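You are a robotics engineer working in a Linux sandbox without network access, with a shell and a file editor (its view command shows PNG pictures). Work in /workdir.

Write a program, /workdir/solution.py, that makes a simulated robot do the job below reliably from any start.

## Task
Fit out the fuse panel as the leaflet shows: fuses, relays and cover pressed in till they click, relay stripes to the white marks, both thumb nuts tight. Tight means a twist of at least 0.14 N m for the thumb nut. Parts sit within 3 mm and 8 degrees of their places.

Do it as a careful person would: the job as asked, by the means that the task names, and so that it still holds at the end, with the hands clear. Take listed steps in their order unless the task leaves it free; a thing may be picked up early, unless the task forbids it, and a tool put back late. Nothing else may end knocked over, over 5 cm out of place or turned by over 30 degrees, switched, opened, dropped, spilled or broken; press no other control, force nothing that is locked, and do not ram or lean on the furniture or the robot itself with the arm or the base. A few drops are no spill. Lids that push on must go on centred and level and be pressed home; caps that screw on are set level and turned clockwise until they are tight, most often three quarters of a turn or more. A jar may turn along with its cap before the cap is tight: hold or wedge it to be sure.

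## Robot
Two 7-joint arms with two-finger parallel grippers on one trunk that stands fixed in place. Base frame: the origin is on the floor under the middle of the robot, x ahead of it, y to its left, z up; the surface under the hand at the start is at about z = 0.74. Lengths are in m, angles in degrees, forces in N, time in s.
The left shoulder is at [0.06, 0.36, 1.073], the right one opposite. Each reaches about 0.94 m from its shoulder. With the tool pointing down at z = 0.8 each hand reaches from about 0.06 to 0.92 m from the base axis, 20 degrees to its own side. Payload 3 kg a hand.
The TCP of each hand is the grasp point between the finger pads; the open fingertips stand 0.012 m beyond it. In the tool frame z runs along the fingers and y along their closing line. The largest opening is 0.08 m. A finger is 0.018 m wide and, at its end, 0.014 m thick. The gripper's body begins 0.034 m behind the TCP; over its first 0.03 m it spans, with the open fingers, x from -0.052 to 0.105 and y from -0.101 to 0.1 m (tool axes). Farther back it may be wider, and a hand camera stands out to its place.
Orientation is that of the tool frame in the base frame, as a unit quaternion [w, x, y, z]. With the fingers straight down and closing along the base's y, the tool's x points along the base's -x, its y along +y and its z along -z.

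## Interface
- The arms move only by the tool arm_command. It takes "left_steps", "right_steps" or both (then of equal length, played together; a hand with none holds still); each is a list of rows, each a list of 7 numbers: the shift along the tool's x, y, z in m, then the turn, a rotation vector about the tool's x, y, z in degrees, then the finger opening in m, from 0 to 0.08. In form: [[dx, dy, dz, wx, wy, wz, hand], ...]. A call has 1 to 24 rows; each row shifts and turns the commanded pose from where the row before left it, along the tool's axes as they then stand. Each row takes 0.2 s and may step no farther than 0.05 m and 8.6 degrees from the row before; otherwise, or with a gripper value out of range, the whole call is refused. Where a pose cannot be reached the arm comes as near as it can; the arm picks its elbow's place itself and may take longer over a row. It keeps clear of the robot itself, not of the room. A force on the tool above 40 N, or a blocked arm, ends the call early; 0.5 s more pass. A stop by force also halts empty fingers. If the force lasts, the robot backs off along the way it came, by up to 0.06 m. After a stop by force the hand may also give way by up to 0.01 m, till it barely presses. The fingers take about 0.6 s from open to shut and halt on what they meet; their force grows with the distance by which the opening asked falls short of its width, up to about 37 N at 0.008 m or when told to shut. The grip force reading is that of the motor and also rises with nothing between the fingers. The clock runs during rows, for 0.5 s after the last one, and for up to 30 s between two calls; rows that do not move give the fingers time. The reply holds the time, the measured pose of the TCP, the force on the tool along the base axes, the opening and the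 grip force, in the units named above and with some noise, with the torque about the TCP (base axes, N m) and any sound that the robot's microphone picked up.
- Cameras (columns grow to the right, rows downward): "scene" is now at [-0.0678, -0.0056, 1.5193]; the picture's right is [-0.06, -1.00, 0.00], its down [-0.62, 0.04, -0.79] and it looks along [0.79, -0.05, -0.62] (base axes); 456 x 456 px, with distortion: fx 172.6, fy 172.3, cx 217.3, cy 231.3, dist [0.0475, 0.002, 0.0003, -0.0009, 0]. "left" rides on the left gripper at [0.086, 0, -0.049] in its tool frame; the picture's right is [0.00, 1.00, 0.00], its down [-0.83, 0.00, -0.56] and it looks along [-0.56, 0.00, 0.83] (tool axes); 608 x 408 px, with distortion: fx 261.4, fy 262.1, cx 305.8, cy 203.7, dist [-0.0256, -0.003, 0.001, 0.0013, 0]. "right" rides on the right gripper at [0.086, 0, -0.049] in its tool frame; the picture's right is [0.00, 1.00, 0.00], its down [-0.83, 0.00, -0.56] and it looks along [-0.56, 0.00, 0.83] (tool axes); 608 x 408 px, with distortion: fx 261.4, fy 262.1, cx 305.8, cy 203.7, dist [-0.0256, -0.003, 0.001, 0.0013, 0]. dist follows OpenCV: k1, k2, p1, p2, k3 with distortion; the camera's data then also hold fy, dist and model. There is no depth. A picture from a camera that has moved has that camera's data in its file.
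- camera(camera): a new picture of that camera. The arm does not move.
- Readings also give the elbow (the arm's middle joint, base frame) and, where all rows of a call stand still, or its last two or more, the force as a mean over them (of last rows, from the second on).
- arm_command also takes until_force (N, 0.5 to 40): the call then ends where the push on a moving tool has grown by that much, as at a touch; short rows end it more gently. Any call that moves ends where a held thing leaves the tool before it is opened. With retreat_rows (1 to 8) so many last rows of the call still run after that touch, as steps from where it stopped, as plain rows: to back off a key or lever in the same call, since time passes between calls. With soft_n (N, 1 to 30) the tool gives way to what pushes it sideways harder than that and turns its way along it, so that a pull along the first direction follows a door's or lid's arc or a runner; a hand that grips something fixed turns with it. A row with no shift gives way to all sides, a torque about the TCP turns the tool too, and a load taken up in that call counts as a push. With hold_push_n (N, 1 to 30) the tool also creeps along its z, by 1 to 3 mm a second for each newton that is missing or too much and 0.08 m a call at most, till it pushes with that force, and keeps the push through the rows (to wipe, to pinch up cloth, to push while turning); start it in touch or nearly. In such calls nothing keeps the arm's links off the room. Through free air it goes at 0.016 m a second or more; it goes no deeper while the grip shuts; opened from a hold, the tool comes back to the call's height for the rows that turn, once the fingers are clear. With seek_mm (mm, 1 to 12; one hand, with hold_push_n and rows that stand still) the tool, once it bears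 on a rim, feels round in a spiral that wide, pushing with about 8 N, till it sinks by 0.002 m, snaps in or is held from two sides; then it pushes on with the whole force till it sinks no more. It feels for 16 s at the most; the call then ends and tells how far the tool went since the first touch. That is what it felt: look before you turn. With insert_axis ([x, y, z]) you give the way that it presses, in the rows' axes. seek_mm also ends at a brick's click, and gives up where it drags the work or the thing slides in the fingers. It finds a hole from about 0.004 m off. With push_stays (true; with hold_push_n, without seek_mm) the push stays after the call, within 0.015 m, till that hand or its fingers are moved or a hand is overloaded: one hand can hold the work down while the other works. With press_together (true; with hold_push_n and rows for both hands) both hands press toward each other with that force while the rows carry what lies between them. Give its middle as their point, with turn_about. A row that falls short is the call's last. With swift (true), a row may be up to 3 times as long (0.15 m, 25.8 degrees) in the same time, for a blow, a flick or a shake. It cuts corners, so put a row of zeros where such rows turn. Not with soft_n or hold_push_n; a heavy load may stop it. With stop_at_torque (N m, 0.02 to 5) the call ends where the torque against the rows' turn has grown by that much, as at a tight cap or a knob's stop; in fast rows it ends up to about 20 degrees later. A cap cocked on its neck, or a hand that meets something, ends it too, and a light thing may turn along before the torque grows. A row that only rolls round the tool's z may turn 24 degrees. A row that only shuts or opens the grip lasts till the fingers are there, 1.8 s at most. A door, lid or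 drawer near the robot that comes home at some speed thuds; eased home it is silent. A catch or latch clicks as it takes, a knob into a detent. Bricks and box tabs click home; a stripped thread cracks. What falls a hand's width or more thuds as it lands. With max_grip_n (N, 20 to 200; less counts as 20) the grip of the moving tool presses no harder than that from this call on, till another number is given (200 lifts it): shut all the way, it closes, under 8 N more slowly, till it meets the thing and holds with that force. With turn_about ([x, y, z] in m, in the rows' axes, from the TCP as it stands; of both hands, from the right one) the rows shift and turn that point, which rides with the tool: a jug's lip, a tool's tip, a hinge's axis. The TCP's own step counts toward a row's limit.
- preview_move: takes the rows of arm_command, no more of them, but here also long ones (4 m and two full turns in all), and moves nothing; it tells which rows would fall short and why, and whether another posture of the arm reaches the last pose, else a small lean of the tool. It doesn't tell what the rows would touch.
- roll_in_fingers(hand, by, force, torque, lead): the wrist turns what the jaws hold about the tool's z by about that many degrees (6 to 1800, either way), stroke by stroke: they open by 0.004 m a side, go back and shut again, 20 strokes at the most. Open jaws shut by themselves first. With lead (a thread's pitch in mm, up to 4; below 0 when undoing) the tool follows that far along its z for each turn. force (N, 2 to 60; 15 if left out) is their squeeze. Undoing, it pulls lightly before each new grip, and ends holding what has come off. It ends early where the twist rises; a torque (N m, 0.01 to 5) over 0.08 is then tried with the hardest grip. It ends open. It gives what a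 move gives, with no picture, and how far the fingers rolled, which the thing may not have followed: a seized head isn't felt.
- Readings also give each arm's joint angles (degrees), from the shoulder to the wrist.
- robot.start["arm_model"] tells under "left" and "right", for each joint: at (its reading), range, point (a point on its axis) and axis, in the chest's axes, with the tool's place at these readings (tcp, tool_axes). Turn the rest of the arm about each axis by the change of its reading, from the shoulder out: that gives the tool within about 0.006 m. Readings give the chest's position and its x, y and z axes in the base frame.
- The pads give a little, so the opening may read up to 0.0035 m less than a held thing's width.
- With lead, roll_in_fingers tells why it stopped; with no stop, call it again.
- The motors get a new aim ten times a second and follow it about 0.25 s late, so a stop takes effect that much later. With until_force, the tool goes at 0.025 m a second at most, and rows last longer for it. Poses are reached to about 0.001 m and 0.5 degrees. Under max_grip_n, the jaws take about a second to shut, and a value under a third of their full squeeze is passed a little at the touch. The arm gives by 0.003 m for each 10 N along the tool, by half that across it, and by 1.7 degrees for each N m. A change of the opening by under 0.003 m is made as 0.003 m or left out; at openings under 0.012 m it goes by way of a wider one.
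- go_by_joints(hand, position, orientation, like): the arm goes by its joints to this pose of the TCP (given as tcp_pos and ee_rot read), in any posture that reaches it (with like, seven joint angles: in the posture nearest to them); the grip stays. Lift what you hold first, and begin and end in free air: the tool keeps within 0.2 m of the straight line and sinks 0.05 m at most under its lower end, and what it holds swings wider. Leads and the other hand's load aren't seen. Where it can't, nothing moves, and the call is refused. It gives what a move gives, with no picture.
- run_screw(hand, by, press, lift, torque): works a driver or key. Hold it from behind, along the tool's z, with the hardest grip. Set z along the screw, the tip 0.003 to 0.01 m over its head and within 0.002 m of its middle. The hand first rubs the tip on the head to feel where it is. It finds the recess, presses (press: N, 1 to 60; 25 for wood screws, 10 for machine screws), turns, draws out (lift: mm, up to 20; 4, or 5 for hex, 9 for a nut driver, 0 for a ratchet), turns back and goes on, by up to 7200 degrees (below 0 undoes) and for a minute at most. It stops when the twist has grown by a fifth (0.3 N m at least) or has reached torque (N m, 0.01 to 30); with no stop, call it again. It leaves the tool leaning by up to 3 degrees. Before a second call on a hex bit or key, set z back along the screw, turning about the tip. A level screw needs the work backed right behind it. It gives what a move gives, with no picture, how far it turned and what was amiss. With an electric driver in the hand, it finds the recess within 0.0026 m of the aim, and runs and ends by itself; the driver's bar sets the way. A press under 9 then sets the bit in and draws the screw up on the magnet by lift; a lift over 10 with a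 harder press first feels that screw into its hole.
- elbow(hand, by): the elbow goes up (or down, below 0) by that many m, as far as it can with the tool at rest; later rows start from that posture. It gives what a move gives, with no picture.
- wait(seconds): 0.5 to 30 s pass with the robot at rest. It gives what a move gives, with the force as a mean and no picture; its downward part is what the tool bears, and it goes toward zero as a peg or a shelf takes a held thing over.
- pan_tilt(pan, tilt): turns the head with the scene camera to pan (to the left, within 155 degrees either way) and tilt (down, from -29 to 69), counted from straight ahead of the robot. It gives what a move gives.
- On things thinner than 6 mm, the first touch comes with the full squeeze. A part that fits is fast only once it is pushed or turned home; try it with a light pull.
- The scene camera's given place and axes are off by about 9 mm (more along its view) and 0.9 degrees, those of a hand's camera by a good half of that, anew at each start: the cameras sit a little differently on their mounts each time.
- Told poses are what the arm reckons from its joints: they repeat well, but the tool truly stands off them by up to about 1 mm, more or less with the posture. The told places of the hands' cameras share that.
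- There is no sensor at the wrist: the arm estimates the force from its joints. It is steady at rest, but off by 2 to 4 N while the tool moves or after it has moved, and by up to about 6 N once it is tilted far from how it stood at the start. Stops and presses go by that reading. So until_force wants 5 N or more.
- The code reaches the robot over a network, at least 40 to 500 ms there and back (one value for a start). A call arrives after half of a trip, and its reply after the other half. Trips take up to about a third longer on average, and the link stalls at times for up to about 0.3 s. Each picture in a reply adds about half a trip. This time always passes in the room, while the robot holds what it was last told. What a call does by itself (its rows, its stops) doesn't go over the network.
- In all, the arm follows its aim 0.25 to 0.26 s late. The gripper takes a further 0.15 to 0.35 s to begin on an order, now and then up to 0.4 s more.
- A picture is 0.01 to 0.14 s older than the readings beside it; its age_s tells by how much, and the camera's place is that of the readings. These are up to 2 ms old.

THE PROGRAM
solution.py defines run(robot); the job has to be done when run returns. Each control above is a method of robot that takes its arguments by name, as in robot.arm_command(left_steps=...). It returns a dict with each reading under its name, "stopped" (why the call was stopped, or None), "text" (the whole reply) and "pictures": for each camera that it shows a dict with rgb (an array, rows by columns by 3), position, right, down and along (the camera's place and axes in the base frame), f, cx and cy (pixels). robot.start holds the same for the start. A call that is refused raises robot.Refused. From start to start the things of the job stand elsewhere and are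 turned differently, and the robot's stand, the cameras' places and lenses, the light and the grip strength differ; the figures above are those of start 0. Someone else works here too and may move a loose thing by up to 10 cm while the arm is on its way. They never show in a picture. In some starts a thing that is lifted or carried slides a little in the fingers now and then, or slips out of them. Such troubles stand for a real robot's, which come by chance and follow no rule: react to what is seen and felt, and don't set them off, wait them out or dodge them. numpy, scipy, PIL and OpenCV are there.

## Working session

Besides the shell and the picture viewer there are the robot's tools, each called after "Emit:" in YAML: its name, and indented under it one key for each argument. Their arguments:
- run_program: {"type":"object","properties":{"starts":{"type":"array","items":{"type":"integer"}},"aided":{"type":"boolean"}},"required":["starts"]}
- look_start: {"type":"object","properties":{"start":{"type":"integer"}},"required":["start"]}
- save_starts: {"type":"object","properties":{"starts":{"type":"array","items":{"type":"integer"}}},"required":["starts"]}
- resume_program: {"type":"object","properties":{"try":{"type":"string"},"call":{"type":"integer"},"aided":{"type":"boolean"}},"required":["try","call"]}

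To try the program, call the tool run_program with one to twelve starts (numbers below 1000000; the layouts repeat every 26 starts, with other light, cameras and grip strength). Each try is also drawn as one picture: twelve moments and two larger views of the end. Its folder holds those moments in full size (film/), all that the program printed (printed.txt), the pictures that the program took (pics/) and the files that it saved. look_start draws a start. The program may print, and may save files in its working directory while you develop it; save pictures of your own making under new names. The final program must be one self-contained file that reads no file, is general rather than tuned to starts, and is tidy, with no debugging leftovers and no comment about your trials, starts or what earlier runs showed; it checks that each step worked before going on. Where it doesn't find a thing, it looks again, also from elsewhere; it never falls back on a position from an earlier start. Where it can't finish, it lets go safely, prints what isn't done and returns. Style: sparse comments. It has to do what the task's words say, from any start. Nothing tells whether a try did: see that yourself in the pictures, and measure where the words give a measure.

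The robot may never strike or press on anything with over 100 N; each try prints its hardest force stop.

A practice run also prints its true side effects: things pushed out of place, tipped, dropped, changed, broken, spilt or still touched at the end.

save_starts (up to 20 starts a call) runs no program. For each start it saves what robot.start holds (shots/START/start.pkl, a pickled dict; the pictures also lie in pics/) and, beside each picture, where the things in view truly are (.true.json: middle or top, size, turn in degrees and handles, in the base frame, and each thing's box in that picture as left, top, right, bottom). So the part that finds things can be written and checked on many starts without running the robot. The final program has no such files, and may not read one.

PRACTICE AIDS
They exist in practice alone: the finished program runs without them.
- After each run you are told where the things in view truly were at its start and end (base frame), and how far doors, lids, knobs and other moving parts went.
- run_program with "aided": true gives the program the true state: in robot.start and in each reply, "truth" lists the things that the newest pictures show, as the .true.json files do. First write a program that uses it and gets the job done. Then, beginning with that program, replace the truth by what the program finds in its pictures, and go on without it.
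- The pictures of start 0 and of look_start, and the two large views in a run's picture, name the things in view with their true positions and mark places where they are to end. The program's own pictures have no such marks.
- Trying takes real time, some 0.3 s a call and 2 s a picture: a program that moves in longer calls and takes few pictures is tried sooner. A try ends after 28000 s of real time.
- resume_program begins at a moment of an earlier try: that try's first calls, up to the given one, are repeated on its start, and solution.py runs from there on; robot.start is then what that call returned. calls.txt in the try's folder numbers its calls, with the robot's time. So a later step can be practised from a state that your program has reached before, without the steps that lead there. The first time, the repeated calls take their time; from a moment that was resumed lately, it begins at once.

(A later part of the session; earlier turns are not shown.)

```bash
cd /workdir; cat src/a_head.py src/b_arm.py src/c_shapes.py
```

```text
"""Fit out the fuse panel: four relays, eight fuses, the main link with its thumb nuts, the cover.

The hand cameras are calibrated on the panel's lettering, and known shapes are matched to their
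pictures to find every part. A relay or fuse is picked up as it lies and passed to the other hand,
which takes it by the head and presses it in.
"""
import collections
import contextlib
import copy
import functools
import itertools

import cv2
import numpy as np
from scipy.optimize import least_squares
from scipy.spatial.transform import Rotation

MM = 0.001
X, Y, Z = np.eye(3)


class Setback(Exception):
    """A step did not work out."""


# ---------------------------------------------------------------- poses (4 x 4, also in stacks)

def frame(axes=np.eye(3), origin=(0, 0, 0)):
    axes, origin = np.asarray(axes, float), np.asarray(origin, float)
    pose = np.zeros(np.broadcast_shapes(axes.shape[:-2], origin.shape[:-1]) + (4, 4))
    pose[..., :3, :3], pose[..., :3, 3], pose[..., 3, 3] = axes, origin, 1
    return pose


def shift(offset):
    return frame(origin=offset)


def spin(vector):
    vector = np.asarray(vector, float)
    return frame(Rotation.from_rotvec(vector.reshape(-1, 3)).as_matrix().reshape(vector.shape + (3,)))


def turn(axis, degrees):
    return spin(np.radians(degrees)[..., None] * axis)


def inverse(pose):
    axes = np.swapaxes(pose[..., :3, :3], -1, -2)
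    return frame(axes, -(axes @ pose[..., :3, 3:])[..., 0])


def carry(pose, points):
    points = np.asarray(points, float)
    moved = points @ np.swapaxes(pose[..., :3, :3], -1, -2)
    return moved + (pose[..., :3, 3] if points.ndim == 1 else pose[..., None, :3, 3])


def spot(pose):
    return pose[..., :3, 3]


def rotation_vector(pose):
    return Rotation.from_matrix(pose[..., :3, :3]).as_rotvec()


def heading(vector):
    return np.degrees(np.arctan2(vector[..., 1], vector[..., 0]))


def length(vector):
    return np.linalg.norm(vector, axis=-1)


def unit(vector):
    return vector / np.maximum(length(vector), 1e-9)[..., None]


def degrees_from(cosine):
    return np.degrees(np.arccos(np.clip(cosine, -1, 1)))


def apart(a, b):
    """Distance and angle between two poses."""
    cosine = ((a[..., :3, :3] * b[..., :3, :3]).sum((-1, -2)) - 1) / 2
    return length(spot(a) - spot(b)), degrees_from(cosine)


def downward(yaw=0.0, pitch=0.0):
    """Tool pointing down, its camera facing along yaw; pitch lowers the camera's side."""
    return turn(Z, yaw) @ turn(Y, 180 - np.asarray(pitch))


def grid(*ranges):
    return np.stack(np.meshgrid(*ranges, indexing='ij'), -1).reshape(-1, len(ranges)).astype(float)


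def span(half, step):
    return np.arange(-(half // step), half // step + 1) * step


# ---------------------------------------------------------------- arms

class Chain:
    """Joint model of one arm."""

    EASY = np.radians([10, 30, 0, 110, 0, 50, -45])
    STRAIN = np.array([0.3, 0, 1.0, 0, 0.25, 0, 0.02])

    def __init__(self, start, side):
        model = start['arm_model'][side]
        chest = frame(np.transpose(start['chest axes']), start['chest position'])
        self.zero = np.radians(model['at'])
        self.low, self.high = np.radians(np.array(model['range']) + [8, -8]).T
        self.low[3] = np.radians(40)
        self.axes = unit(np.array(model['axis'])) @ chest[:3, :3].T
        self.points = carry(chest, model['point'])
        self.tool = chest @ spin(rotation_vector(frame(np.transpose(model['tool_axes']))))
        self.tool[:3, 3] = carry(chest, model['tcp'])
        self.skew = np.cross(np.eye(3), self.axes[:, None])
        self.sign, self.refused = np.sign(self.points[1, 1]), []

    def forward(self, q):
        rotation, origin = np.eye(3), np.zeros((len(q), 3))
        axes, points = np.empty((2, len(q), 7, 3))
        angle = (q - self.zero)[..., None, None]
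        steps = np.eye(3) + np.sin(angle) * self.skew + (1 - np.cos(angle)) * (self.skew @ self.skew)
        for i, point in enumerate(self.points):
            axes[:, i], points[:, i] = rotation @ self.axes[i], rotation @ point + origin
            rotation = rotation @ steps[:, i]
            origin = points[:, i] - rotation @ point
        return frame(rotation, origin) @ self.tool, axes, points

    def descend(self, goals, q, rounds=40):
        for i in range(rounds):
            tool, axes, points = self.forward(q)
            miss = np.hstack([3 * (spot(goals) - spot(tool)), rotation_vector(goals @ inverse(tool))])
            slope = np.concatenate([3 * np.cross(axes, spot(tool)[:, None] - points), axes], -1)
            ease = self.STRAIN * (self.EASY - q)
            ease += 3 * (np.maximum(self.low + 0.45 - q, 0) - np.maximum(q - self.high + 0.45, 0))
            ease *= 0.3 * (i < rounds - 8)
            normal = np.swapaxes(slope, 1, 2) @ slope + 0.002 * np.eye(6)
            rest = miss[..., None] - np.swapaxes(slope, 1, 2) @ ease[..., None]
            step = ease + (slope @ np.linalg.solve(normal, rest))[..., 0]
            q = np.clip(q + step / np.maximum(1, np.abs(step).max(1, keepdims=True) / 0.4), self.low, self.high)
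        distance, angle = apart(goals, self.forward(q)[0])
        cramp = np.maximum(0.45 - np.minimum(q - self.low, self.high - q), 0)
        strain = (self.STRAIN * (q - self.EASY) ** 2 + 3 * cramp ** 2).sum(1)
        return q, np.where((distance < MM) & (angle < 0.5), strain, np.inf)

    def solve(self, goals):
        """The easiest posture for each goal and its strain, infinite where out of reach."""
        goals = goals.reshape(-1, 4, 4)
        seeds = np.tile(self.EASY, (len(goals), 2, 1))
        seeds[..., 6] = np.radians([-130, 40])
        q, strain = self.descend(np.repeat(goals, 2, 0), seeds.reshape(-1, 7))
        best = 2 * np.arange(len(goals)) + strain.reshape(-1, 2).argmin(1)
        across = np.maximum(-self.sign * spot(goals)[:, 1] - 0.3 * spot(goals)[:, 0], 0)
        strain = np.where(across < 0.1, strain[best] + (across / 0.06) ** 2, np.inf)
        for pose in self.refused:
            distance, angle = apart(goals, pose)
            strain[(distance < 0.03) & (angle < 35)] = np.inf
        return q[best], strain


class Arm:
    def __init__(self, robot, side, state):
        self.robot, self.side, self.state = robot, side, state
        self.sign = 1 if side == 'left' else -1
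        self.chain = Chain(robot.start, side)
        self.camera = Camera(robot.start['pictures'][side], self.pose)
        self.opening = min(self.width, 0.08)
        self.load, self.clicks = None, 0

    @property
    def pose(self):
        w, x, y, z = self.state[self.side + '_ee_rot']
        return frame(Rotation.from_quat([x, y, z, w]).as_matrix(), self.state[self.side + '_tcp_pos'])

    @property
    def height(self):
        return self.state[self.side + '_tcp_pos'][2]

    @property
    def joints(self):
        return np.radians(self.state[self.side + '_joint angles'])

    @property
    def width(self):
        return self.state[self.side + '_grip_width']

    def free_roll(self, joints):
        """How many degrees the wrist can roll back and on, about the tool's z, from that posture."""
        tool, axes, _ = self.chain.forward(joints[None])
        room = np.degrees([joints[6] - self.chain.low[6], self.chain.high[6] - joints[6]]) - 15
        return room if axes[0, 6] @ tool[0, :3, 2] > 0 else room[::-1]

    def play(self, steps, **options):
        """Run steps in the tool's axes (m, degrees); returns why they stopped early, if they did."""
        rows = [[*map(float, step), float(self.opening)] for step in steps]
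        for i in range(0, len(rows), 24):
            self.state.update(self.robot.arm_command(**{self.side + '_steps': rows[i:i + 24]}, **options))
            self.clicks += any(word in self.state['text'].partition('heard')[2] for word in ('snap', 'click'))
            if self.state['stopped']:
                break
        return self.state['stopped']

    def move(self, goal, step=0.03, rest=0, **options):
        """Straight to the goal; returns why it stopped early, if it did."""
        way = inverse(self.pose) @ goal
        twist = rotation_vector(way)
        count = int(max(1, np.ceil(length(spot(way)) / step), np.ceil(np.degrees(length(twist)) / 8)))
        steps = [[*spin(twist * i / count)[:3, :3].T @ spot(way) / count, *np.degrees(twist) / count]
                 for i in range(count)]
        return self.play(steps + [np.zeros(6)] * rest, **options)

    def rise(self, height, **options):
        return self.move(shift(height * Z) @ self.pose, **options)

    def roll(self, degrees, step, **options):
        count = int(np.ceil(abs(degrees) / step))
        return self.play([[0, 0, 0, 0, 0, degrees / count]] * count, **options)

    def settle(self, goal, **options):
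        """Down to the goal in two moves; the second makes up for what the first has missed."""
        halfway = shift(max(self.height - spot(goal)[2], 0) / 2 * Z) @ goal
        return self.move(halfway, step=0.012, **options) or self.move(goal, step=0.006, **options)

    def swing(self, goal, posture):
        x, y, z, w = Rotation.from_matrix(goal[:3, :3]).as_quat().tolist()
        try:
            self.state.update(self.robot.go_by_joints(
                hand=self.side, position=spot(goal).tolist(), orientation=[w, x, y, z],
                like=np.degrees(posture).tolist()))
        except self.robot.Refused:
            return False
        return not self.state['stopped']

    def grip(self, opening, **options):
        self.opening = min(opening, 0.08)
        self.play([np.zeros(6)], **options)

    def holds(self):
        return self.load is not None and abs(self.width + MM - self.load.width) < 4 * MM

    def look(self):
        self.play([np.zeros(6)])
        return View(self.robot.camera(camera=self.side)['pictures'][self.side], self.camera, self.width)

# ---------------------------------------------------------------- shapes

class Boxes:
    """A set of oriented boxes."""

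    def __init__(self, poses=(), halves=()):
        self.poses, self.halves = np.reshape(poses, (-1, 4, 4)), np.reshape(halves, (-1, 1, 3))
        self.back = inverse(self.poses)

    def __add__(self, other):
        return Boxes(np.vstack([self.poses, other.poses]), np.vstack([self.halves, other.halves]))

    def at(self, pose):
        return Boxes(pose @ self.poses, self.halves)

    def near(self, point, radius):
        keep = self.distances(point)[:, 0] < radius
        return Boxes(self.poses[keep], self.halves[keep])

    @staticmethod
    def outside(points, half):
        x, y, z = np.moveaxis(np.abs(points) - half, -1, 0)
        beyond = np.sqrt(np.maximum(x, 0) ** 2 + np.maximum(y, 0) ** 2 + np.maximum(z, 0) ** 2)
        return beyond + np.minimum(np.maximum(np.maximum(x, y), z), 0)

    def distances(self, points):
        return self.outside(carry(self.back, np.reshape(points, (-1, 3))), self.halves)

    def gaps(self, poses, cloud, limit=0.05):
        """For each pose of a cloud of points, its least distance to the boxes, up to the limit."""
        gaps, middle = np.full(len(poses), limit), cloud.mean(0)
        nearby = self.distances(carry(poses, middle)) < length(cloud - middle).max() + limit
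        for back, half, near in zip(self.back, self.halves, nearby):
            gaps[near] = np.minimum(gaps[near], self.outside(carry(back @ poses[near], cloud), half).min(1))
        return gaps

    def clearance(self, points):
        return self.distances(points).min(0, initial=1.0).reshape(np.shape(points)[:-1])

    def hide(self, points, eyes):
        """For each box, which of the points it hides from the eyes."""
        origin = carry(self.back, points)
        ray = carry(self.back, np.reshape(eyes, (-1, 3))) - origin + 1e-12
        first, second = (-self.halves - origin) / ray, (self.halves - origin) / ray
        enter, leave = np.minimum(first, second).max(-1), np.maximum(first, second).min(-1)
        return (enter < leave) & (leave > 0) & (enter < 1)

    def corners(self):
        return carry(self.poses, grid(*[[-1, 1]] * 3) * self.halves)

    def skin(self, pitch):
        """Points along the boxes' edges and over their far faces."""
        clouds = []
        for pose, half in zip(self.poses, self.halves[:, 0]):
            points = grid(*[np.linspace(-1, 1, int(np.ceil(2 * h / pitch)) + 1) for h in half])
            clouds.append(carry(pose, points[((np.abs(points) == 1).sum(1) > 1) | (points[:, 2] == 1)] * half))
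        return np.vstack(clouds)


class Piece:
    """A box or upright cylinder, in mm, with rounded edges and the paint that it shows."""

    def __init__(self, xs, ys, zs, paint=None, radius=0.0, sides=4):
        low, high = np.sort([xs, ys, zs]).T * MM
        self.centre, self.half = (low + high) / 2, (high - low) / 2
        self.paint, self.radius, self.sides = paint, radius * MM, sides

    def edges(self, pitch):
        """Rows of point, normal of one face, normal of the other face, length stood for."""
        half = self.half - self.radius
        angle = (np.arange(self.sides) + 0.5) * 2 * np.pi / self.sides
        ring = np.c_[np.cos(angle), np.sin(angle), 0 * angle] * half / np.cos(np.pi / self.sides)
        normals = unit(np.cross(np.roll(ring, -1, 0) - ring, Z))
        rows = []
        for i, corner in enumerate(ring):
            lines = [(corner - half * Z, corner + half * Z, normals[i], normals[i - 1])]
            lines += [(corner + half * up, ring[(i + 1) % self.sides] + half * up, normals[i], up) for up in (Z, -Z)]
            for a, b, one, other in lines:
                count = int(np.ceil(length(b - a) / pitch)) if length(b - a) > 1.2 * MM else 0
                rows += [[*self.centre + a + (b - a) * (k + 0.5) / count, *one, *other, length(b - a) / count]
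                         for k in range(count)]
        return np.array(rows)

    def faces(self):
        """Rows of point, normal, area stood for."""
        rows = []
        for axis, side in itertools.product(range(3), (1, -1)):
            normal, across = side * np.eye(3)[axis], np.delete(np.eye(3) * self.half, axis, 0)
            area = 4 * length(across).prod()
            if self.paint and length(across).min() > MM and (self.sides == 4 or axis == 2):
                spots = grid(*[[-0.6, 0, 0.6] if length(a) > 6 * MM else [-0.4, 0.4] for a in across]) @ across
                rows += [[*self.centre + normal * self.half + p, *normal, area / len(spots)] for p in spots]
        return np.reshape(rows, (-1, 7))


class Shape:
    """Pieces that make a thing; the first is its body."""

    def __init__(self, *pieces, pitch=4.0):
        self.pieces = pieces
        self.boxes = boxes_of(pieces)
        edges = [p.edges(pitch * MM) for p in pieces]
        self.owner = np.repeat(np.arange(len(pieces)), [len(e) for e in edges])
        self.points, self.one, self.other, size = np.split(np.vstack(edges), [3, 6, 9], 1)
        self.size, self.radius = size[:, 0], np.array([p.radius for p in pieces])[self.owner]
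        self.corners = self.boxes.corners().reshape(-1, 3)
        faces = [p.faces() for p in pieces]
        self.face_owner = np.repeat(np.arange(len(pieces)), [len(f) for f in faces])
        self.face_points, self.face_normals, self.areas = np.split(np.vstack(faces), [3, 6], 1)
        self.paints = np.array([p.paint or '' for p in pieces])

    def surface(self, poses, eye):
        """Visible face samples of all poses: pose index, sample index, point, area as seen."""
        eyes = carry(inverse(poses), eye)
        facing = (unit(eyes[:, None] - self.face_points) * self.face_normals).sum(-1)
        k, f = np.nonzero(facing > 0.15)
        shown = ~self.boxes.hide(self.face_points[f] + 0.02 * MM * self.face_normals[f], eyes[k]).any(0)
        k, f = k[shown], f[shown]
        return k, f, carry(poses, self.face_points)[k, f], self.areas[f, 0] * facing[k, f]

    def outline(self, poses, eye):
        """Visible contour samples of all poses: pose index, sample index, point, outward normal."""
        eyes = carry(inverse(poses), eye)
        rays = eyes[:, None] - self.points
        k, e = np.nonzero((rays * self.one).sum(-1) * (rays * self.other).sum(-1) < 0)
        normal = unit(np.cross(np.cross(self.one[e], self.other[e]), rays[k, e]))
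        normal *= np.sign((normal * (self.one + self.other)[e]).sum(-1, keepdims=True))
        point = self.points[e] + self.radius[e, None] * normal
        hidden = self.boxes.hide(point + 0.3 * MM * (normal + unit(rays[k, e])), eyes[k])
        hidden[self.owner[e], np.arange(len(e))] = False
        k, e, point, normal = (a[~hidden.any(0)] for a in (k, e, point, normal))
        axes = poses[k, :3, :3]
        return k, e, (axes @ point[..., None])[..., 0] + spot(poses)[k], (axes @ normal[..., None])[..., 0]


def about(centre, size):
    return centre - size / 2, centre + size / 2


def pads(opening):
    """The finger pads, by their outer, lower and far edges; the inner ones are grooved."""
    inner = opening / MM / 2
    shape = Shape(*[Piece((-8.75, 8.75), (s * inner, s * (inner + 9.3)), (-5.4, 9.6), 'black') for s in (1, -1)],
                  pitch=1.5)
    x, y, z = np.abs(shape.points.T) / MM - [[0], [inner], [0]]
    shape.size *= (x > 8.7) & ((y > 2) & (y < 8) | (y > 9.2) & (z < 7))
    return shape


def boxes_of(pieces):
    return Boxes([shift(p.centre) for p in pieces], [p.half for p in pieces])


def finger_boxes(opening, layers=((9, 0, 14, -5.5, 10), (9.5, 8, 19, -12, -5.5), (10, 12, 25, -19, -12),
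                                  (11, 3, 27, -34, -19))):
    return boxes_of([Piece((-x, x), side * (opening / MM / 2 + np.array([a, b])), (top, bottom))
                     for side in (1, -1) for x, a, b, top, bottom in layers])


def cable(width, course):
    """Boxes along a course of x, y and height, in mm."""
    starts, ends = np.array(course[:-1]) * MM, np.array(course[1:]) * MM
    poses = shift((starts + ends) / 2 * [1, 1, 0]) @ turn(Z, heading(ends - starts))
    return Boxes(poses, np.c_[length(ends - starts) / 2, np.full(len(ends), width * MM / 2), (starts + ends)[:, 2] / 2])


def finger_tips(opening):
    return finger_boxes(opening, [(9, 0, 14, 11.9, 12)])


HAND = boxes_of([Piece((-32, 32), (-101, 101), (-105, -34)), Piece((-52, -32), (-12, 12), (-66, -34)),
                 Piece((32, 105), (-25, 25), (-80, -34))])
WRIST = boxes_of([Piece((-55, 55), (-55, 55), (-280, -105))])

# The panel's frame: on the table under the middle of the fuse block, x away from the robot.
PLATE_TOP = 18
FUSE_SLOTS = [(0, 77 - 22 * i) for i in range(8)]
RELAY_SOCKETS = [(77.2, 77.7 - 50 * i) for i in range(4)]
STUDS = [(8.8, -142.2), (60.8, -142.2)]
PANEL = Shape(
    Piece((-46, 109.5), (-169.5, 109), (0, PLATE_TOP), 'slate'), Piece((-8, 78), (-156.5, -128), (18, 29), 'red'),
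    Piece((-19, 19), (-92, 92), (18, 32)),
    *[Piece(about(x, 30), about(y, 30), (18, 30)) for x, y in RELAY_SOCKETS],
    *[Piece(about(x, 6), about(y, 6), (29, 40)) for x, y in STUDS],
    *[Piece(about(x, 21), ys, (0, 5)) for x in (-22, 84) for ys in ((109, 126), (-187, -169))],
    Piece((139, 168), (93, 132), (0, 16)))
LOOM = (cable(11, [(153.5, 93, 10), (154, 0, 9), (152, -45, 8), (143, -90, 8)])
        + cable(7, [(145, -90, 8), (135, -123, 10), (124, -139, 12), (110, -143, 12)])
        + cable(6, [(139, -85, 8), (128, -103, 11), (110, -111, 12)])
        + cable(34, [(110, 15, 11), (132, 13, 11)]) + cable(22, [(132, 11, 8), (148, -6, 8)]))
# Lettering on the plate: centre of its ink, half height and half width of a window around it.
LABELS = np.array(
    [(-34.8, y, 8, 11) for y in (76.75, 54.85, 32.55, 10.75, -10.95, -33.45, -55.2, -77.45)]
    + [(52.75, 77.9, 7, 20), (52.45, 27.8, 7, 20), (52.45, -22.45, 7, 17), (52.45, -73.0, 7, 20),
       (-24.6, -141.75, 6, 23.5)]) * MM
LABEL_SPOTS = np.c_[LABELS[:, :2], np.full(len(LABELS), PLATE_TOP * MM)]


# Parts have their origin in the body's middle and z pointing the way they go in.
def fuse_shape(colour):
    shape = Shape(Piece((-4, 4), (-14, 14), (-11, 11), colour, 1.4),
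                  Piece((-4.5, 4.5), (-14.5, 14.5), (-11, -8), colour, 0.9),
                  *[Piece((-0.5, 0.5), about(y, 8), (11, 22.8)) for y in (8.4, -8.4)])
    shape.size *= np.choose(shape.owner, [1, 0.5 * (shape.points[:, 2] < -9.2 * MM), 2, 2])
    shape.areas[shape.face_owner == 1] *= 0.3
    return shape


def relay_shape(colour):
    blades = [Piece(about(x, 1), about(y, 6.3), (12, 24), 'blade') for x, y in ((6.7, 0), (-6.7, 6.4), (-6.7, -6.4))]
    return Shape(Piece((-13, 13), (-13, 13), (-12.1, 12.1), colour, 1.2), *blades,
                 Piece((6.5, 11), (-11, 11), (-12.45, -12.4), 'white'))


def hole(x, diameter, z):
    return Piece(about(x, diameter), about(0, diameter), about(z, 0.1), sides=8)


NUT = Shape(Piece((-10.2, 10.2), (-10.2, 10.2), (-4.5, 4.5), 'brass', 0.6, 20),
            Piece((-7, 7), (-7, 7), (4.5, 8.5), sides=12), hole(0, 6.6, -4.55))
LINK = Shape(Piece((-38, 38), (-10, 10), (-1.4, 1.4), 'copper'), hole(26, 7.5, -1.45), hole(-26, 7.5, -1.45))
COVER = Shape(Piece((-96.5, 96.5), (-22.5, 22.5), (-20, 20), 'glass'), pitch=8)
FUSE_RACK = Shape(Piece((-56, 56), (-82, 82), (0, 4), 'wood'),
                  *[Piece(about(x, 39), (-79, 79), (4, 18)) for x in (32, -32)], pitch=12)
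RELAY_RACK = Shape(Piece((-56, 56), (-55, 55), (0, 4), 'wood'),
                   *[Piece(about(x, 31), about(y, 30), (4, 17)) for x, y in grid([-32, 32], [-30, 30])], pitch=10)
LINK_REST = Shape(Piece((-50, 50), (-16, 16), (0, 4), 'wood'), Piece((-47, 47), (-7, 7), (4, 14)), pitch=8)

SLOPE = turn(Y, 31)
LEAFLET = boxes_of([Piece((-2, 30), (-211, 211), (0, 315))]).at(SLOPE) + boxes_of(
    [Piece((x, 198), (-211, 211), (0, z)) for x, z in ((0, 8), (60, 100), (120, 200))])
```

```bash
cd /workdir; cat src/d_view.py
```

```text
# ---------------------------------------------------------------- pictures

def placement(picture):
    axes = frame(np.transpose([picture['right'], picture['down'], picture['along']]))
    return shift(picture['position']) @ spin(rotation_vector(axes))


def ramp(value, start, end):
    return np.clip((value - start) / (end - start), 0, 1)


class Camera:
    def __init__(self, picture, tool):
        self.told = inverse(tool) @ placement(picture)
        self.mount = self.told
        self.tint = np.ones(3, np.float32)

    def balance(self, views):
        whites = np.array([view.white() for view in views if view.camera is self]).reshape(-1, 3)
        if len(whites):
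            self.tint = np.median(whites / whites.mean(1, keepdims=True), 0).astype(np.float32)


class View:
    """One picture of a hand camera, with the place it was taken from."""

    def __init__(self, picture, camera, opening):
        self.camera, self.opening = camera, opening
        self.tool = placement(picture) @ inverse(camera.told)
        self.rgb = picture['rgb'].astype(np.float32) / 255
        self.focal = np.array([picture['f'], picture.get('fy', picture['f'])])
        self.centre = np.array([picture['cx'], picture['cy']])
        self.dist = picture.get('dist', np.zeros(5))
        self.fingers = finger_boxes(opening).at(self.tool)
        self.maps = {}

    @property
    def pose(self):
        return self.tool @ self.camera.mount

    def project(self, points, pose=None):
        local = carry(inverse(self.pose if pose is None else pose), points)
        depth = np.maximum(local[..., 2], 1e-4)
        x, y = local[..., 0] / depth, local[..., 1] / depth
        k1, k2, p1, p2, k3 = self.dist
        r2 = np.minimum(x * x + y * y, 3)
        gain = 1 + r2 * (k1 + r2 * (k2 + r2 * k3)) + 2 * (p1 * y + p2 * x)
        return np.stack([x * gain + p2 * r2, y * gain + p1 * r2], -1) * self.focal + self.centre

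    def sample(self, image, points):
        pixels = self.project(points).astype(np.float32)
        count = pixels.size // 2
        padded = np.zeros((count // 512 + 1, 512, 2), np.float32)
        padded.ravel()[:2 * count] = pixels.ravel()
        values = cv2.remap(image, padded, None, cv2.INTER_LINEAR, borderMode=cv2.BORDER_REPLICATE)
        return values.reshape(-1, *image.shape[2:])[:count].reshape(pixels.shape[:-1] + image.shape[2:])

    def frames(self, points, margin=3):
        pixels = self.project(points)
        return ((pixels > margin) & (pixels < np.array(self.rgb.shape[1::-1]) - 1 - margin)).all(-1)

    def sees(self, points, screens=Boxes()):
        flat = np.reshape(points, (-1, 3))
        clear = self.frames(flat)
        clear[clear] = ~(screens + self.fingers).hide(flat[clear], spot(self.pose)).any(0)
        return clear.reshape(np.shape(points)[:-1])

    def grain(self, point):
        """Size of a pixel at that point."""
        return length(point - spot(self.pose)) / self.focal[0]

    def white(self):
        """Colour of the bright, grey part of the picture, which is the table."""
        pixels = self.rgb[::4, ::4].reshape(-1, 3)
        level = pixels.min(1)
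        low, high = np.percentile(level, [55, 85])
        return np.median(pixels[(level >= low) & (level <= high)], 0)

    def hsv(self):
        if 'hsv' not in self.maps:
            balanced = cv2.GaussianBlur(self.rgb, (0, 0), 0.7) / self.camera.tint
            self.maps['hsv'] = cv2.cvtColor(balanced / (self.white() / self.camera.tint).mean(), cv2.COLOR_RGB2HSV)
        return self.maps['hsv']

    def paint(self, name):
        """How well each pixel fits that paint, from 0 to 1."""
        if name not in self.maps:
            hue, saturation, value = cv2.split(self.hsv())
            middle, spread, saturations, values = PAINTS[name]
            match = ramp(np.abs((hue - middle + 180) % 360 - 180), spread + 8, spread)
            for channel, (a, b, c, d) in ((saturation, saturations), (value, values)):
                match = match * ramp(channel, a, b) * ramp(channel, d, c)
            self.maps[name] = np.maximum(match, self.paint(ALSO[name]) if name in ALSO else 0).astype(np.float32)
        return self.maps[name]


# Hue and its spread; then saturation and brightness, each as: none, full, full, none.
PAINTS = {
    'black': (0, 180, (-1, 0, 2, 3), (-1, 0, 0.22, 0.42)),
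    'glossy black': (0, 180, (-1, 0, 0.3, 0.5), (-1, 0, 0.38, 0.55)),
    'slate': (0, 180, (-1, 0, 0.3, 0.5), (-1, 0, 0.7, 0.85)),
    'white': (0, 180, (-1, 0, 0.15, 0.35), (0.3, 0.55, 3, 4)),
    'glass': (198, 12, (0.04, 0.08, 0.22, 0.32), (0.3, 0.5, 3, 4)),
    'red': (358, 6, (0.22, 0.45, 2, 3), (0.12, 0.25, 3, 4)),
    'orange': (23, 5, (0.35, 0.6, 2, 3), (0.35, 0.7, 3, 4)),
    'shaded orange': (13, 7, (0.5, 0.7, 2, 3), (0.03, 0.08, 0.7, 0.9)),
    'yellow': (51, 5, (0.25, 0.5, 2, 3), (0.2, 0.45, 3, 4)),
    'shaded yellow': (43, 5, (0.55, 0.75, 2, 3), (0.04, 0.12, 0.7, 0.9)),
    'green': (135, 15, (0.12, 0.3, 2, 3), (0.08, 0.18, 3, 4)),
    'blue': (221, 10, (0.3, 0.55, 2, 3), (0.06, 0.16, 3, 4)),
    'brown': (19, 5, (0.2, 0.42, 2, 3), (0.03, 0.08, 0.65, 0.9)),
    'copper': (22, 6, (0.3, 0.55, 2, 3), (0.15, 0.3, 3, 4)),
    'brass': (40, 6, (0.45, 0.68, 2, 3), (0.08, 0.2, 3, 4)),
    'glint': (52, 10, (0.15, 0.28, 0.6, 0.75), (0.95, 1.1, 3, 4)),
    'blade': (36, 7, (0.25, 0.5, 2, 3), (0.08, 0.25, 3, 4)),
    'wood': (33, 9, (0.15, 0.3, 2, 3), (0.1, 0.25, 3, 4)),
}
ALSO = {'shaded orange': 'orange', 'shaded yellow': 'yellow', 'glossy black': 'black', 'brass': 'glint',
        'blade': 'glint'}


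class Overhead:
    """Maps of paints on level planes over the table, agreed between several views."""

    def __init__(self, views, table, screens=Boxes(), cell=0.003, centre=(0.65, 0.0), half=(0.38, 0.63)):
        self.views, self.table, self.screens, self.cell = views, table, screens, cell
        self.xs, self.ys = centre[0] + span(half[0], cell), centre[1] + span(half[1], cell)
        self.weights, self.gaps = functools.cache(self.weights), functools.cache(self.gaps)

    def points(self, height):
        return grid(self.xs, self.ys, [self.table + height]).reshape(len(self.xs), -1, 3)

    def weights(self, height):
        points = self.points(height)
        return [np.float32(np.maximum(unit(spot(view.pose) - points)[..., 2] - 0.45, 0))
                * cv2.erode(np.uint8(view.sees(points, self.screens)), np.ones((5, 5))) for view in self.views]

    def gaps(self, height, boxes):
        return np.array([boxes.clearance(row) for row in self.points(height)])

    def heat(self, paint, height):
        points, weights = self.points(height), self.weights(round(height, 2))
        total = np.zeros(points.shape[:2], np.float32)
        for view, weight in zip(self.views, weights):
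            total[weight > 0] += weight[weight > 0] * view.sample(view.paint(paint), points[weight > 0])
        return total / (sum(weights) + 0.03)

    def locate(self, pieces, height, yaws, taken=Boxes(), rim=0.012):
        """Level pose at which the pieces best cover their paints, clear of the given boxes; how well."""
        allowed = self.gaps(max(height, 2 * MM), taken) > 0
        heats = [allowed * self.heat(piece.paint, height + piece.centre[2] + piece.half[2]) for piece in pieces]
        steps = span(max(length(np.abs(p.centre[:2]) + p.half[:2]) for p in pieces) + 2 * rim, self.cell)
        best = -np.inf, None
        for yaw in yaws:
            local, response = carry(turn(Z, -yaw), grid(steps, steps, [0])), 0
            for piece, heat in zip(pieces, heats):
                excess = (np.abs(local - piece.centre) - piece.half)[:, :2].max(1).reshape(len(steps), -1)
                inside, around = excess < 0, (excess > 0) & (excess < rim)
                kernel = inside / inside.sum() - around / around.sum()
                response += cv2.filter2D(heat, -1, kernel, borderType=cv2.BORDER_CONSTANT) / len(pieces)
            i, j = np.unravel_index(response.argmax(), response.shape)
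            if response[i, j] > best[0]:
                best = response[i, j], shift([self.xs[i], self.ys[j], self.table + height]) @ turn(Z, yaw)
        return best[::-1]

    def blobs(self, paint, height, taken):
        """Places clear of the boxes where a patch of the paint stands out, the clearest first."""
        heat = self.heat(paint, height) * (self.gaps(height, taken) > (height > 0.02) * 0.006)
        inner, outer = (cv2.GaussianBlur(heat, (0, 0), size / self.cell) for size in (0.006, 0.02))
        response = inner - outer
        peaks = (response == cv2.dilate(response, np.ones((7, 7)))) & (response > 0.1)
        return self.points(height)[peaks][np.argsort(-response[peaks])]


def find_edges(view, shape, poses, reach, screens):
    """Along each contour normal: the offset to the likeliest edge and how strong that is."""
    k, e, points, normals = shape.outline(poses, spot(view.pose))
    shown = view.sees(points + 0.8 * MM * normals, screens)
    k, e, points, normals = k[shown], e[shown], points[shown], normals[shown]
    step = max(0.5 * view.grain(spot(poses[0])), reach / 12)
    offsets = span(max(reach, 2 * step) + 2 * step, step)
    line = points[:, None] + offsets[:, None] * normals[:, None]
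    colours = view.sample(view.rgb, line)
    level = 0.15 + 0.5 * (colours[:, 2:] + colours[:, :-2]).max(-1) / 2
    strength = length(colours[:, 2:] - colours[:, :-2]) / level
    for paint in set(shape.paints) - {''}:
        own = shape.paints[shape.owner[e]] == paint
        match = np.pad(view.sample(view.paint(paint), line[own]), ((0, 0), (3, 3)), 'edge')
        strength[own] *= 0.25 + 0.75 * ramp(match[:, :-8] - match[:, 8:], 0, 0.5)
    inner = strength[:, 1:-1]
    crest = (inner >= strength[:, :-2]) & (inner >= strength[:, 2:])
    best = (inner * crest * np.exp(-0.5 * (offsets[2:-2] / max(reach, 2 * step)) ** 2)).argmax(1)
    left, top, right = (strength[np.arange(len(best)), best + i] for i in range(3))
    fraction = np.clip(0.5 * (right - left) / np.maximum(2 * top - left - right, 1e-6), -0.5, 0.5)
    top = top * crest.any(1)
    return k, e, points, normals, offsets[best + 2] + fraction * step, top / (top + 0.15)


def align(views, shape, poses, slack, reaches, screens=Boxes(), axes=np.eye(4), floor=None):
    """Draw the poses' contours onto the pictures' edges. Slack: m and degrees, along the given axes."""
    basis = np.kron(np.eye(2), axes[:3, :3])
    prior = basis @ np.diag(np.r_[slack[:3], np.radians(slack[3:])] ** -2.0) @ basis.T
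    first = poses = np.reshape(poses, (-1, 4, 4))
    for reach in reaches:
        drift = np.hstack([spot(poses) - spot(first), rotation_vector(poses @ inverse(first))])
        matrix, pull = np.tile(prior, (len(poses), 1, 1)), -drift @ prior
        for view in views:
            k, e, points, normals, offset, strength = find_edges(view, shape, poses, reach, screens)
            grain = np.hypot(view.grain(spot(poses[0])), 0.4 * MM)
            weight = strength ** 2 * shape.size[e] / (4 * MM) / grain ** 2
            weight /= 1 + (offset / (0.35 * reach + 0.3 * grain)) ** 2
            slope = np.hstack([normals, np.cross(points - spot(poses)[k], normals)])
            share = (k == np.arange(len(poses))[:, None]) * weight
            matrix += (share @ (slope[:, :, None] * slope[:, None]).reshape(-1, 36)).reshape(-1, 6, 6)
            pull += share @ (slope * offset[:, None])
        if floor is not None:
            corners = carry(poses, shape.corners)
            lowest = corners[np.arange(len(poses)), corners[..., 2].argmin(1)]
            slope = np.hstack([np.tile(Z, (len(poses), 1)), np.cross(lowest - spot(poses), Z)])
            gap = floor - lowest[:, 2]
            weight = np.where(gap > 0, 0.5 * MM, 1.5 * MM - 0.5 * gap)[:, None] ** -2.0
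            matrix += weight[..., None] * slope[:, :, None] * slope[:, None]
            pull += weight * slope * gap[:, None]
        step = np.linalg.solve(matrix, pull[..., None])[..., 0]
        poses = frame((spin(step[:, 3:]) @ poses)[:, :3, :3], spot(poses) + step[:, :3])
    return poses


def rate(views, shape, poses, screens=Boxes()):
    """Evidence for each pose from edges and paints; near 1 for a perfect match, below 0 for none."""
    count, (edges, fill) = len(poses), np.zeros((2, len(poses)))
    body = shape.pieces[0].half
    girth, area = 8 * length(body) / 3 ** 0.5 * 1.3, 2 * (body * np.roll(body, 1)).sum()
    for view in views:
        grain = np.hypot(view.grain(spot(poses[0])), 0.6 * MM)
        k, e, points, normals, offset, strength = find_edges(view, shape, poses, 1.5 * grain, screens)
        spill = view.sample(view.paint(shape.paints[0].removeprefix('glossy ')), points + 3 * grain * normals)
        support = strength / (1 + (offset / grain) ** 2) - 0.3 - 0.5 * spill * (shape.owner[e] == 0)
        edges += np.bincount(k, shape.size[e] * support, count) / girth
        k, f, points, areas = shape.surface(poses, spot(view.pose))
        areas = areas * view.sees(points, screens) / area * np.where(shape.face_owner[f] == 0, 1, 2)
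        for paint in set(shape.paints) - {''}:
            own = shape.paints[shape.face_owner[f]] == paint
            fill += np.bincount(k[own], areas[own] * (view.sample(view.paint(paint), points[own]) - 0.5), count)
    return (edges + fill) / len(views)


# ---------------------------------------------------------------- the panel's lettering

def ink_map(view, panel, xs, ys):
    points = carry(panel, grid(xs, ys, [PLATE_TOP * MM]))
    return view.sample(view.rgb, points).min(-1).reshape(len(xs), len(ys)), points.reshape(len(xs), -1, 3)


def match_lettering(view, panel, cell=0.001):
    """Where the labels seem to lie in this view, when the panel is only roughly known."""
    xs, ys = np.arange(-0.08, 0.1, cell), np.arange(-0.205, 0.135, cell)
    ink, points = ink_map(view, panel, xs, ys)
    ink = cv2.morphologyEx(ink, cv2.MORPH_TOPHAT, np.ones((7, 7))) * view.sees(points)
    ink = cv2.GaussianBlur(np.minimum(ink, 0.35), (0, 0), 1.5).astype(np.float32)
    margin, best = 28, (-np.inf, None)
    for yaw, scale in itertools.product(span(4.5, 1.5), (0.97, 1.0, 1.03)):
        centres = carry(turn(Z, yaw), LABEL_SPOTS * [scale, scale, 1])
        template = np.zeros((len(xs) - 2 * margin, len(ys) - 2 * margin), np.float32)
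        for centre, half in zip(centres, LABELS[:, 2:]):
            gap = np.maximum(np.abs(xs[margin:-margin, None] - centre[0]) - half[0],
                             np.abs(ys[margin:-margin] - centre[1]) - half[1])
            template += (gap < -0.003) * 2.0 - (gap < 0.001)
        response = cv2.matchTemplate(ink, template, cv2.TM_CCORR)
        peak = np.unravel_index(response.argmax(), response.shape)
        if response[peak] > best[0]:
            best = response[peak], centres + np.r_[np.subtract(peak, margin) * cell, 0]
    return best[1]


def read_labels(view, panel, centres, screens):
    """Indices of the labels in plain sight and the pixels of their centres."""
    found = []
    for i, (centre, half) in enumerate(zip(centres, LABELS[:, 2:])):
        inked = carry(panel, centre + grid([-1, 1], [-1, 0, 1], [1]) * [*half - 0.0015, 0.5 * MM])
        if not view.sees(inked, screens).all() or unit(spot(view.pose) - inked[0])[2] < 0.45:
            continue
        for _ in range(4):
            xs, ys = centre[0] + span(half[0], 0.3 * MM), centre[1] + span(half[1], 0.3 * MM)
            grey = ink_map(view, panel, xs, ys)[0]
            dark, light = np.percentile(grey, [20, 95])
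            ink = np.clip((grey - dark) / (light - dark + 1e-6) - 0.2, 0, 0.7) + 1e-9
            centre = np.array([ink.sum(1) @ xs / ink.sum(), ink.sum(0) @ ys / ink.sum(), centre[2]])
        if light - dark > 0.15 and ink[[0, -1]].mean(1).max() < 0.03 and ink[:, [0, -1]].mean(0).max() < 0.08:
            found.append((i, *view.project(carry(panel, centre))))
    found = np.reshape(found, (-1, 3))
    return found[:, 0].astype(int), found[:, 1:]


def adjust(views, readings, panel, mount_slack):
    """Fit the cameras' mounts and the panel's pose to the labels read in the views."""
    cameras = list(dict.fromkeys(view.camera for view in views))
    slack = np.r_[0.03, 0.03, 0.01, 0.1, np.tile([mount_slack] * 3 + [0.015] * 3, len(cameras)),
                  np.full(3 * len(views), 0.5 * MM)]

    def unpack(scaled):
        place, mounts, sways = np.split(scaled * slack, [4, 4 + 6 * len(cameras)])
        return (panel @ shift(place[:3]) @ spin(place[3] * Z),
                [c.mount @ shift(m[:3]) @ spin(m[3:]) for c, m in zip(cameras, mounts.reshape(-1, 6))],
                shift(sways.reshape(-1, 3)))

    def misses(scaled):
        pose, mounts, sways = unpack(scaled)
        spots = carry(pose, LABEL_SPOTS)
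        errors = np.concatenate([
            view.project(spots[index], sway @ view.tool @ mounts[cameras.index(view.camera)]) - pixels
            for view, (index, pixels), sway in zip(views, readings, sways)]).ravel() / 0.2
        return np.r_[errors / (1 + (errors / 2) ** 2) ** 0.25, scaled]

    result = least_squares(misses, np.zeros(len(slack)), method='lm', max_nfev=12 * len(slack))
    pose, mounts, _ = unpack(result.x)
    for camera, mount in zip(cameras, mounts):
        camera.mount = mount
    return pose, 0.2 * np.median(np.abs(result.fun[:-len(slack)]))


def panel_offset(view, panel, screens):
    """How far the panel seems to stand off its place, which shows the arm's own error at this pose."""
    index, pixels = read_labels(view, panel, LABEL_SPOTS, screens)
    spots = carry(panel, LABEL_SPOTS[index])

    def misses(scaled):
        return np.r_[(view.project(spots + scaled * MM) - pixels).ravel() / 0.4, scaled / [1, 1, 0.7]]

    return least_squares(misses, np.zeros(3), loss='soft_l1').x * MM


def pad_offset(views):
    """How far the finger pads seem to stand off their place in these views of one camera and opening."""
    still = copy.copy(views[0])
    still.rgb, still.maps = np.median([view.rgb for view in views], 0), {}
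    still.tool, still.fingers = np.eye(4), Boxes()
    shape = pads(np.mean([view.opening for view in views]))
    return spot(align([still], shape, np.eye(4), [0.01] * 3 + [0.001] * 3, np.array([3, 2, 1.5, 1, 1]) * MM)[0])


def calibrate(views, panel):
    """Set the cameras' mounts by the panel's lettering and the finger pads; the panel's exact pose."""
    near = [view for view in views
            if view.sees(carry(panel, LABEL_SPOTS)).sum() >= 6 and view.grain(spot(panel)) < 1.45 * MM]
    readings = [read_labels(view, panel, match_lettering(view, panel), Boxes()) for view in near]
    if sum(len(index) for index, _ in readings) < 20:
        raise Setback("the panel's lettering could not be read")
    panel, _ = adjust(near, readings, panel, 0.008)
    for mount_slack in (0.008, 1e-4):
        readings = [read_labels(view, panel, LABEL_SPOTS, PANEL.boxes.at(panel)) for view in near]
        panel, miss = adjust(near, readings, panel, mount_slack)
        for camera in {view.camera for view in near if mount_slack > MM}:
            camera.mount = shift(-pad_offset([view for view in views if view.camera is camera])) @ camera.mount
    if miss > 0.3 or len({view.camera for view, (index, _) in zip(near, readings) if len(index) >= 5}) < 2:
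        for view in views:
            view.camera.mount = view.camera.told
        raise Setback('the cameras could not be calibrated')
    return panel
```

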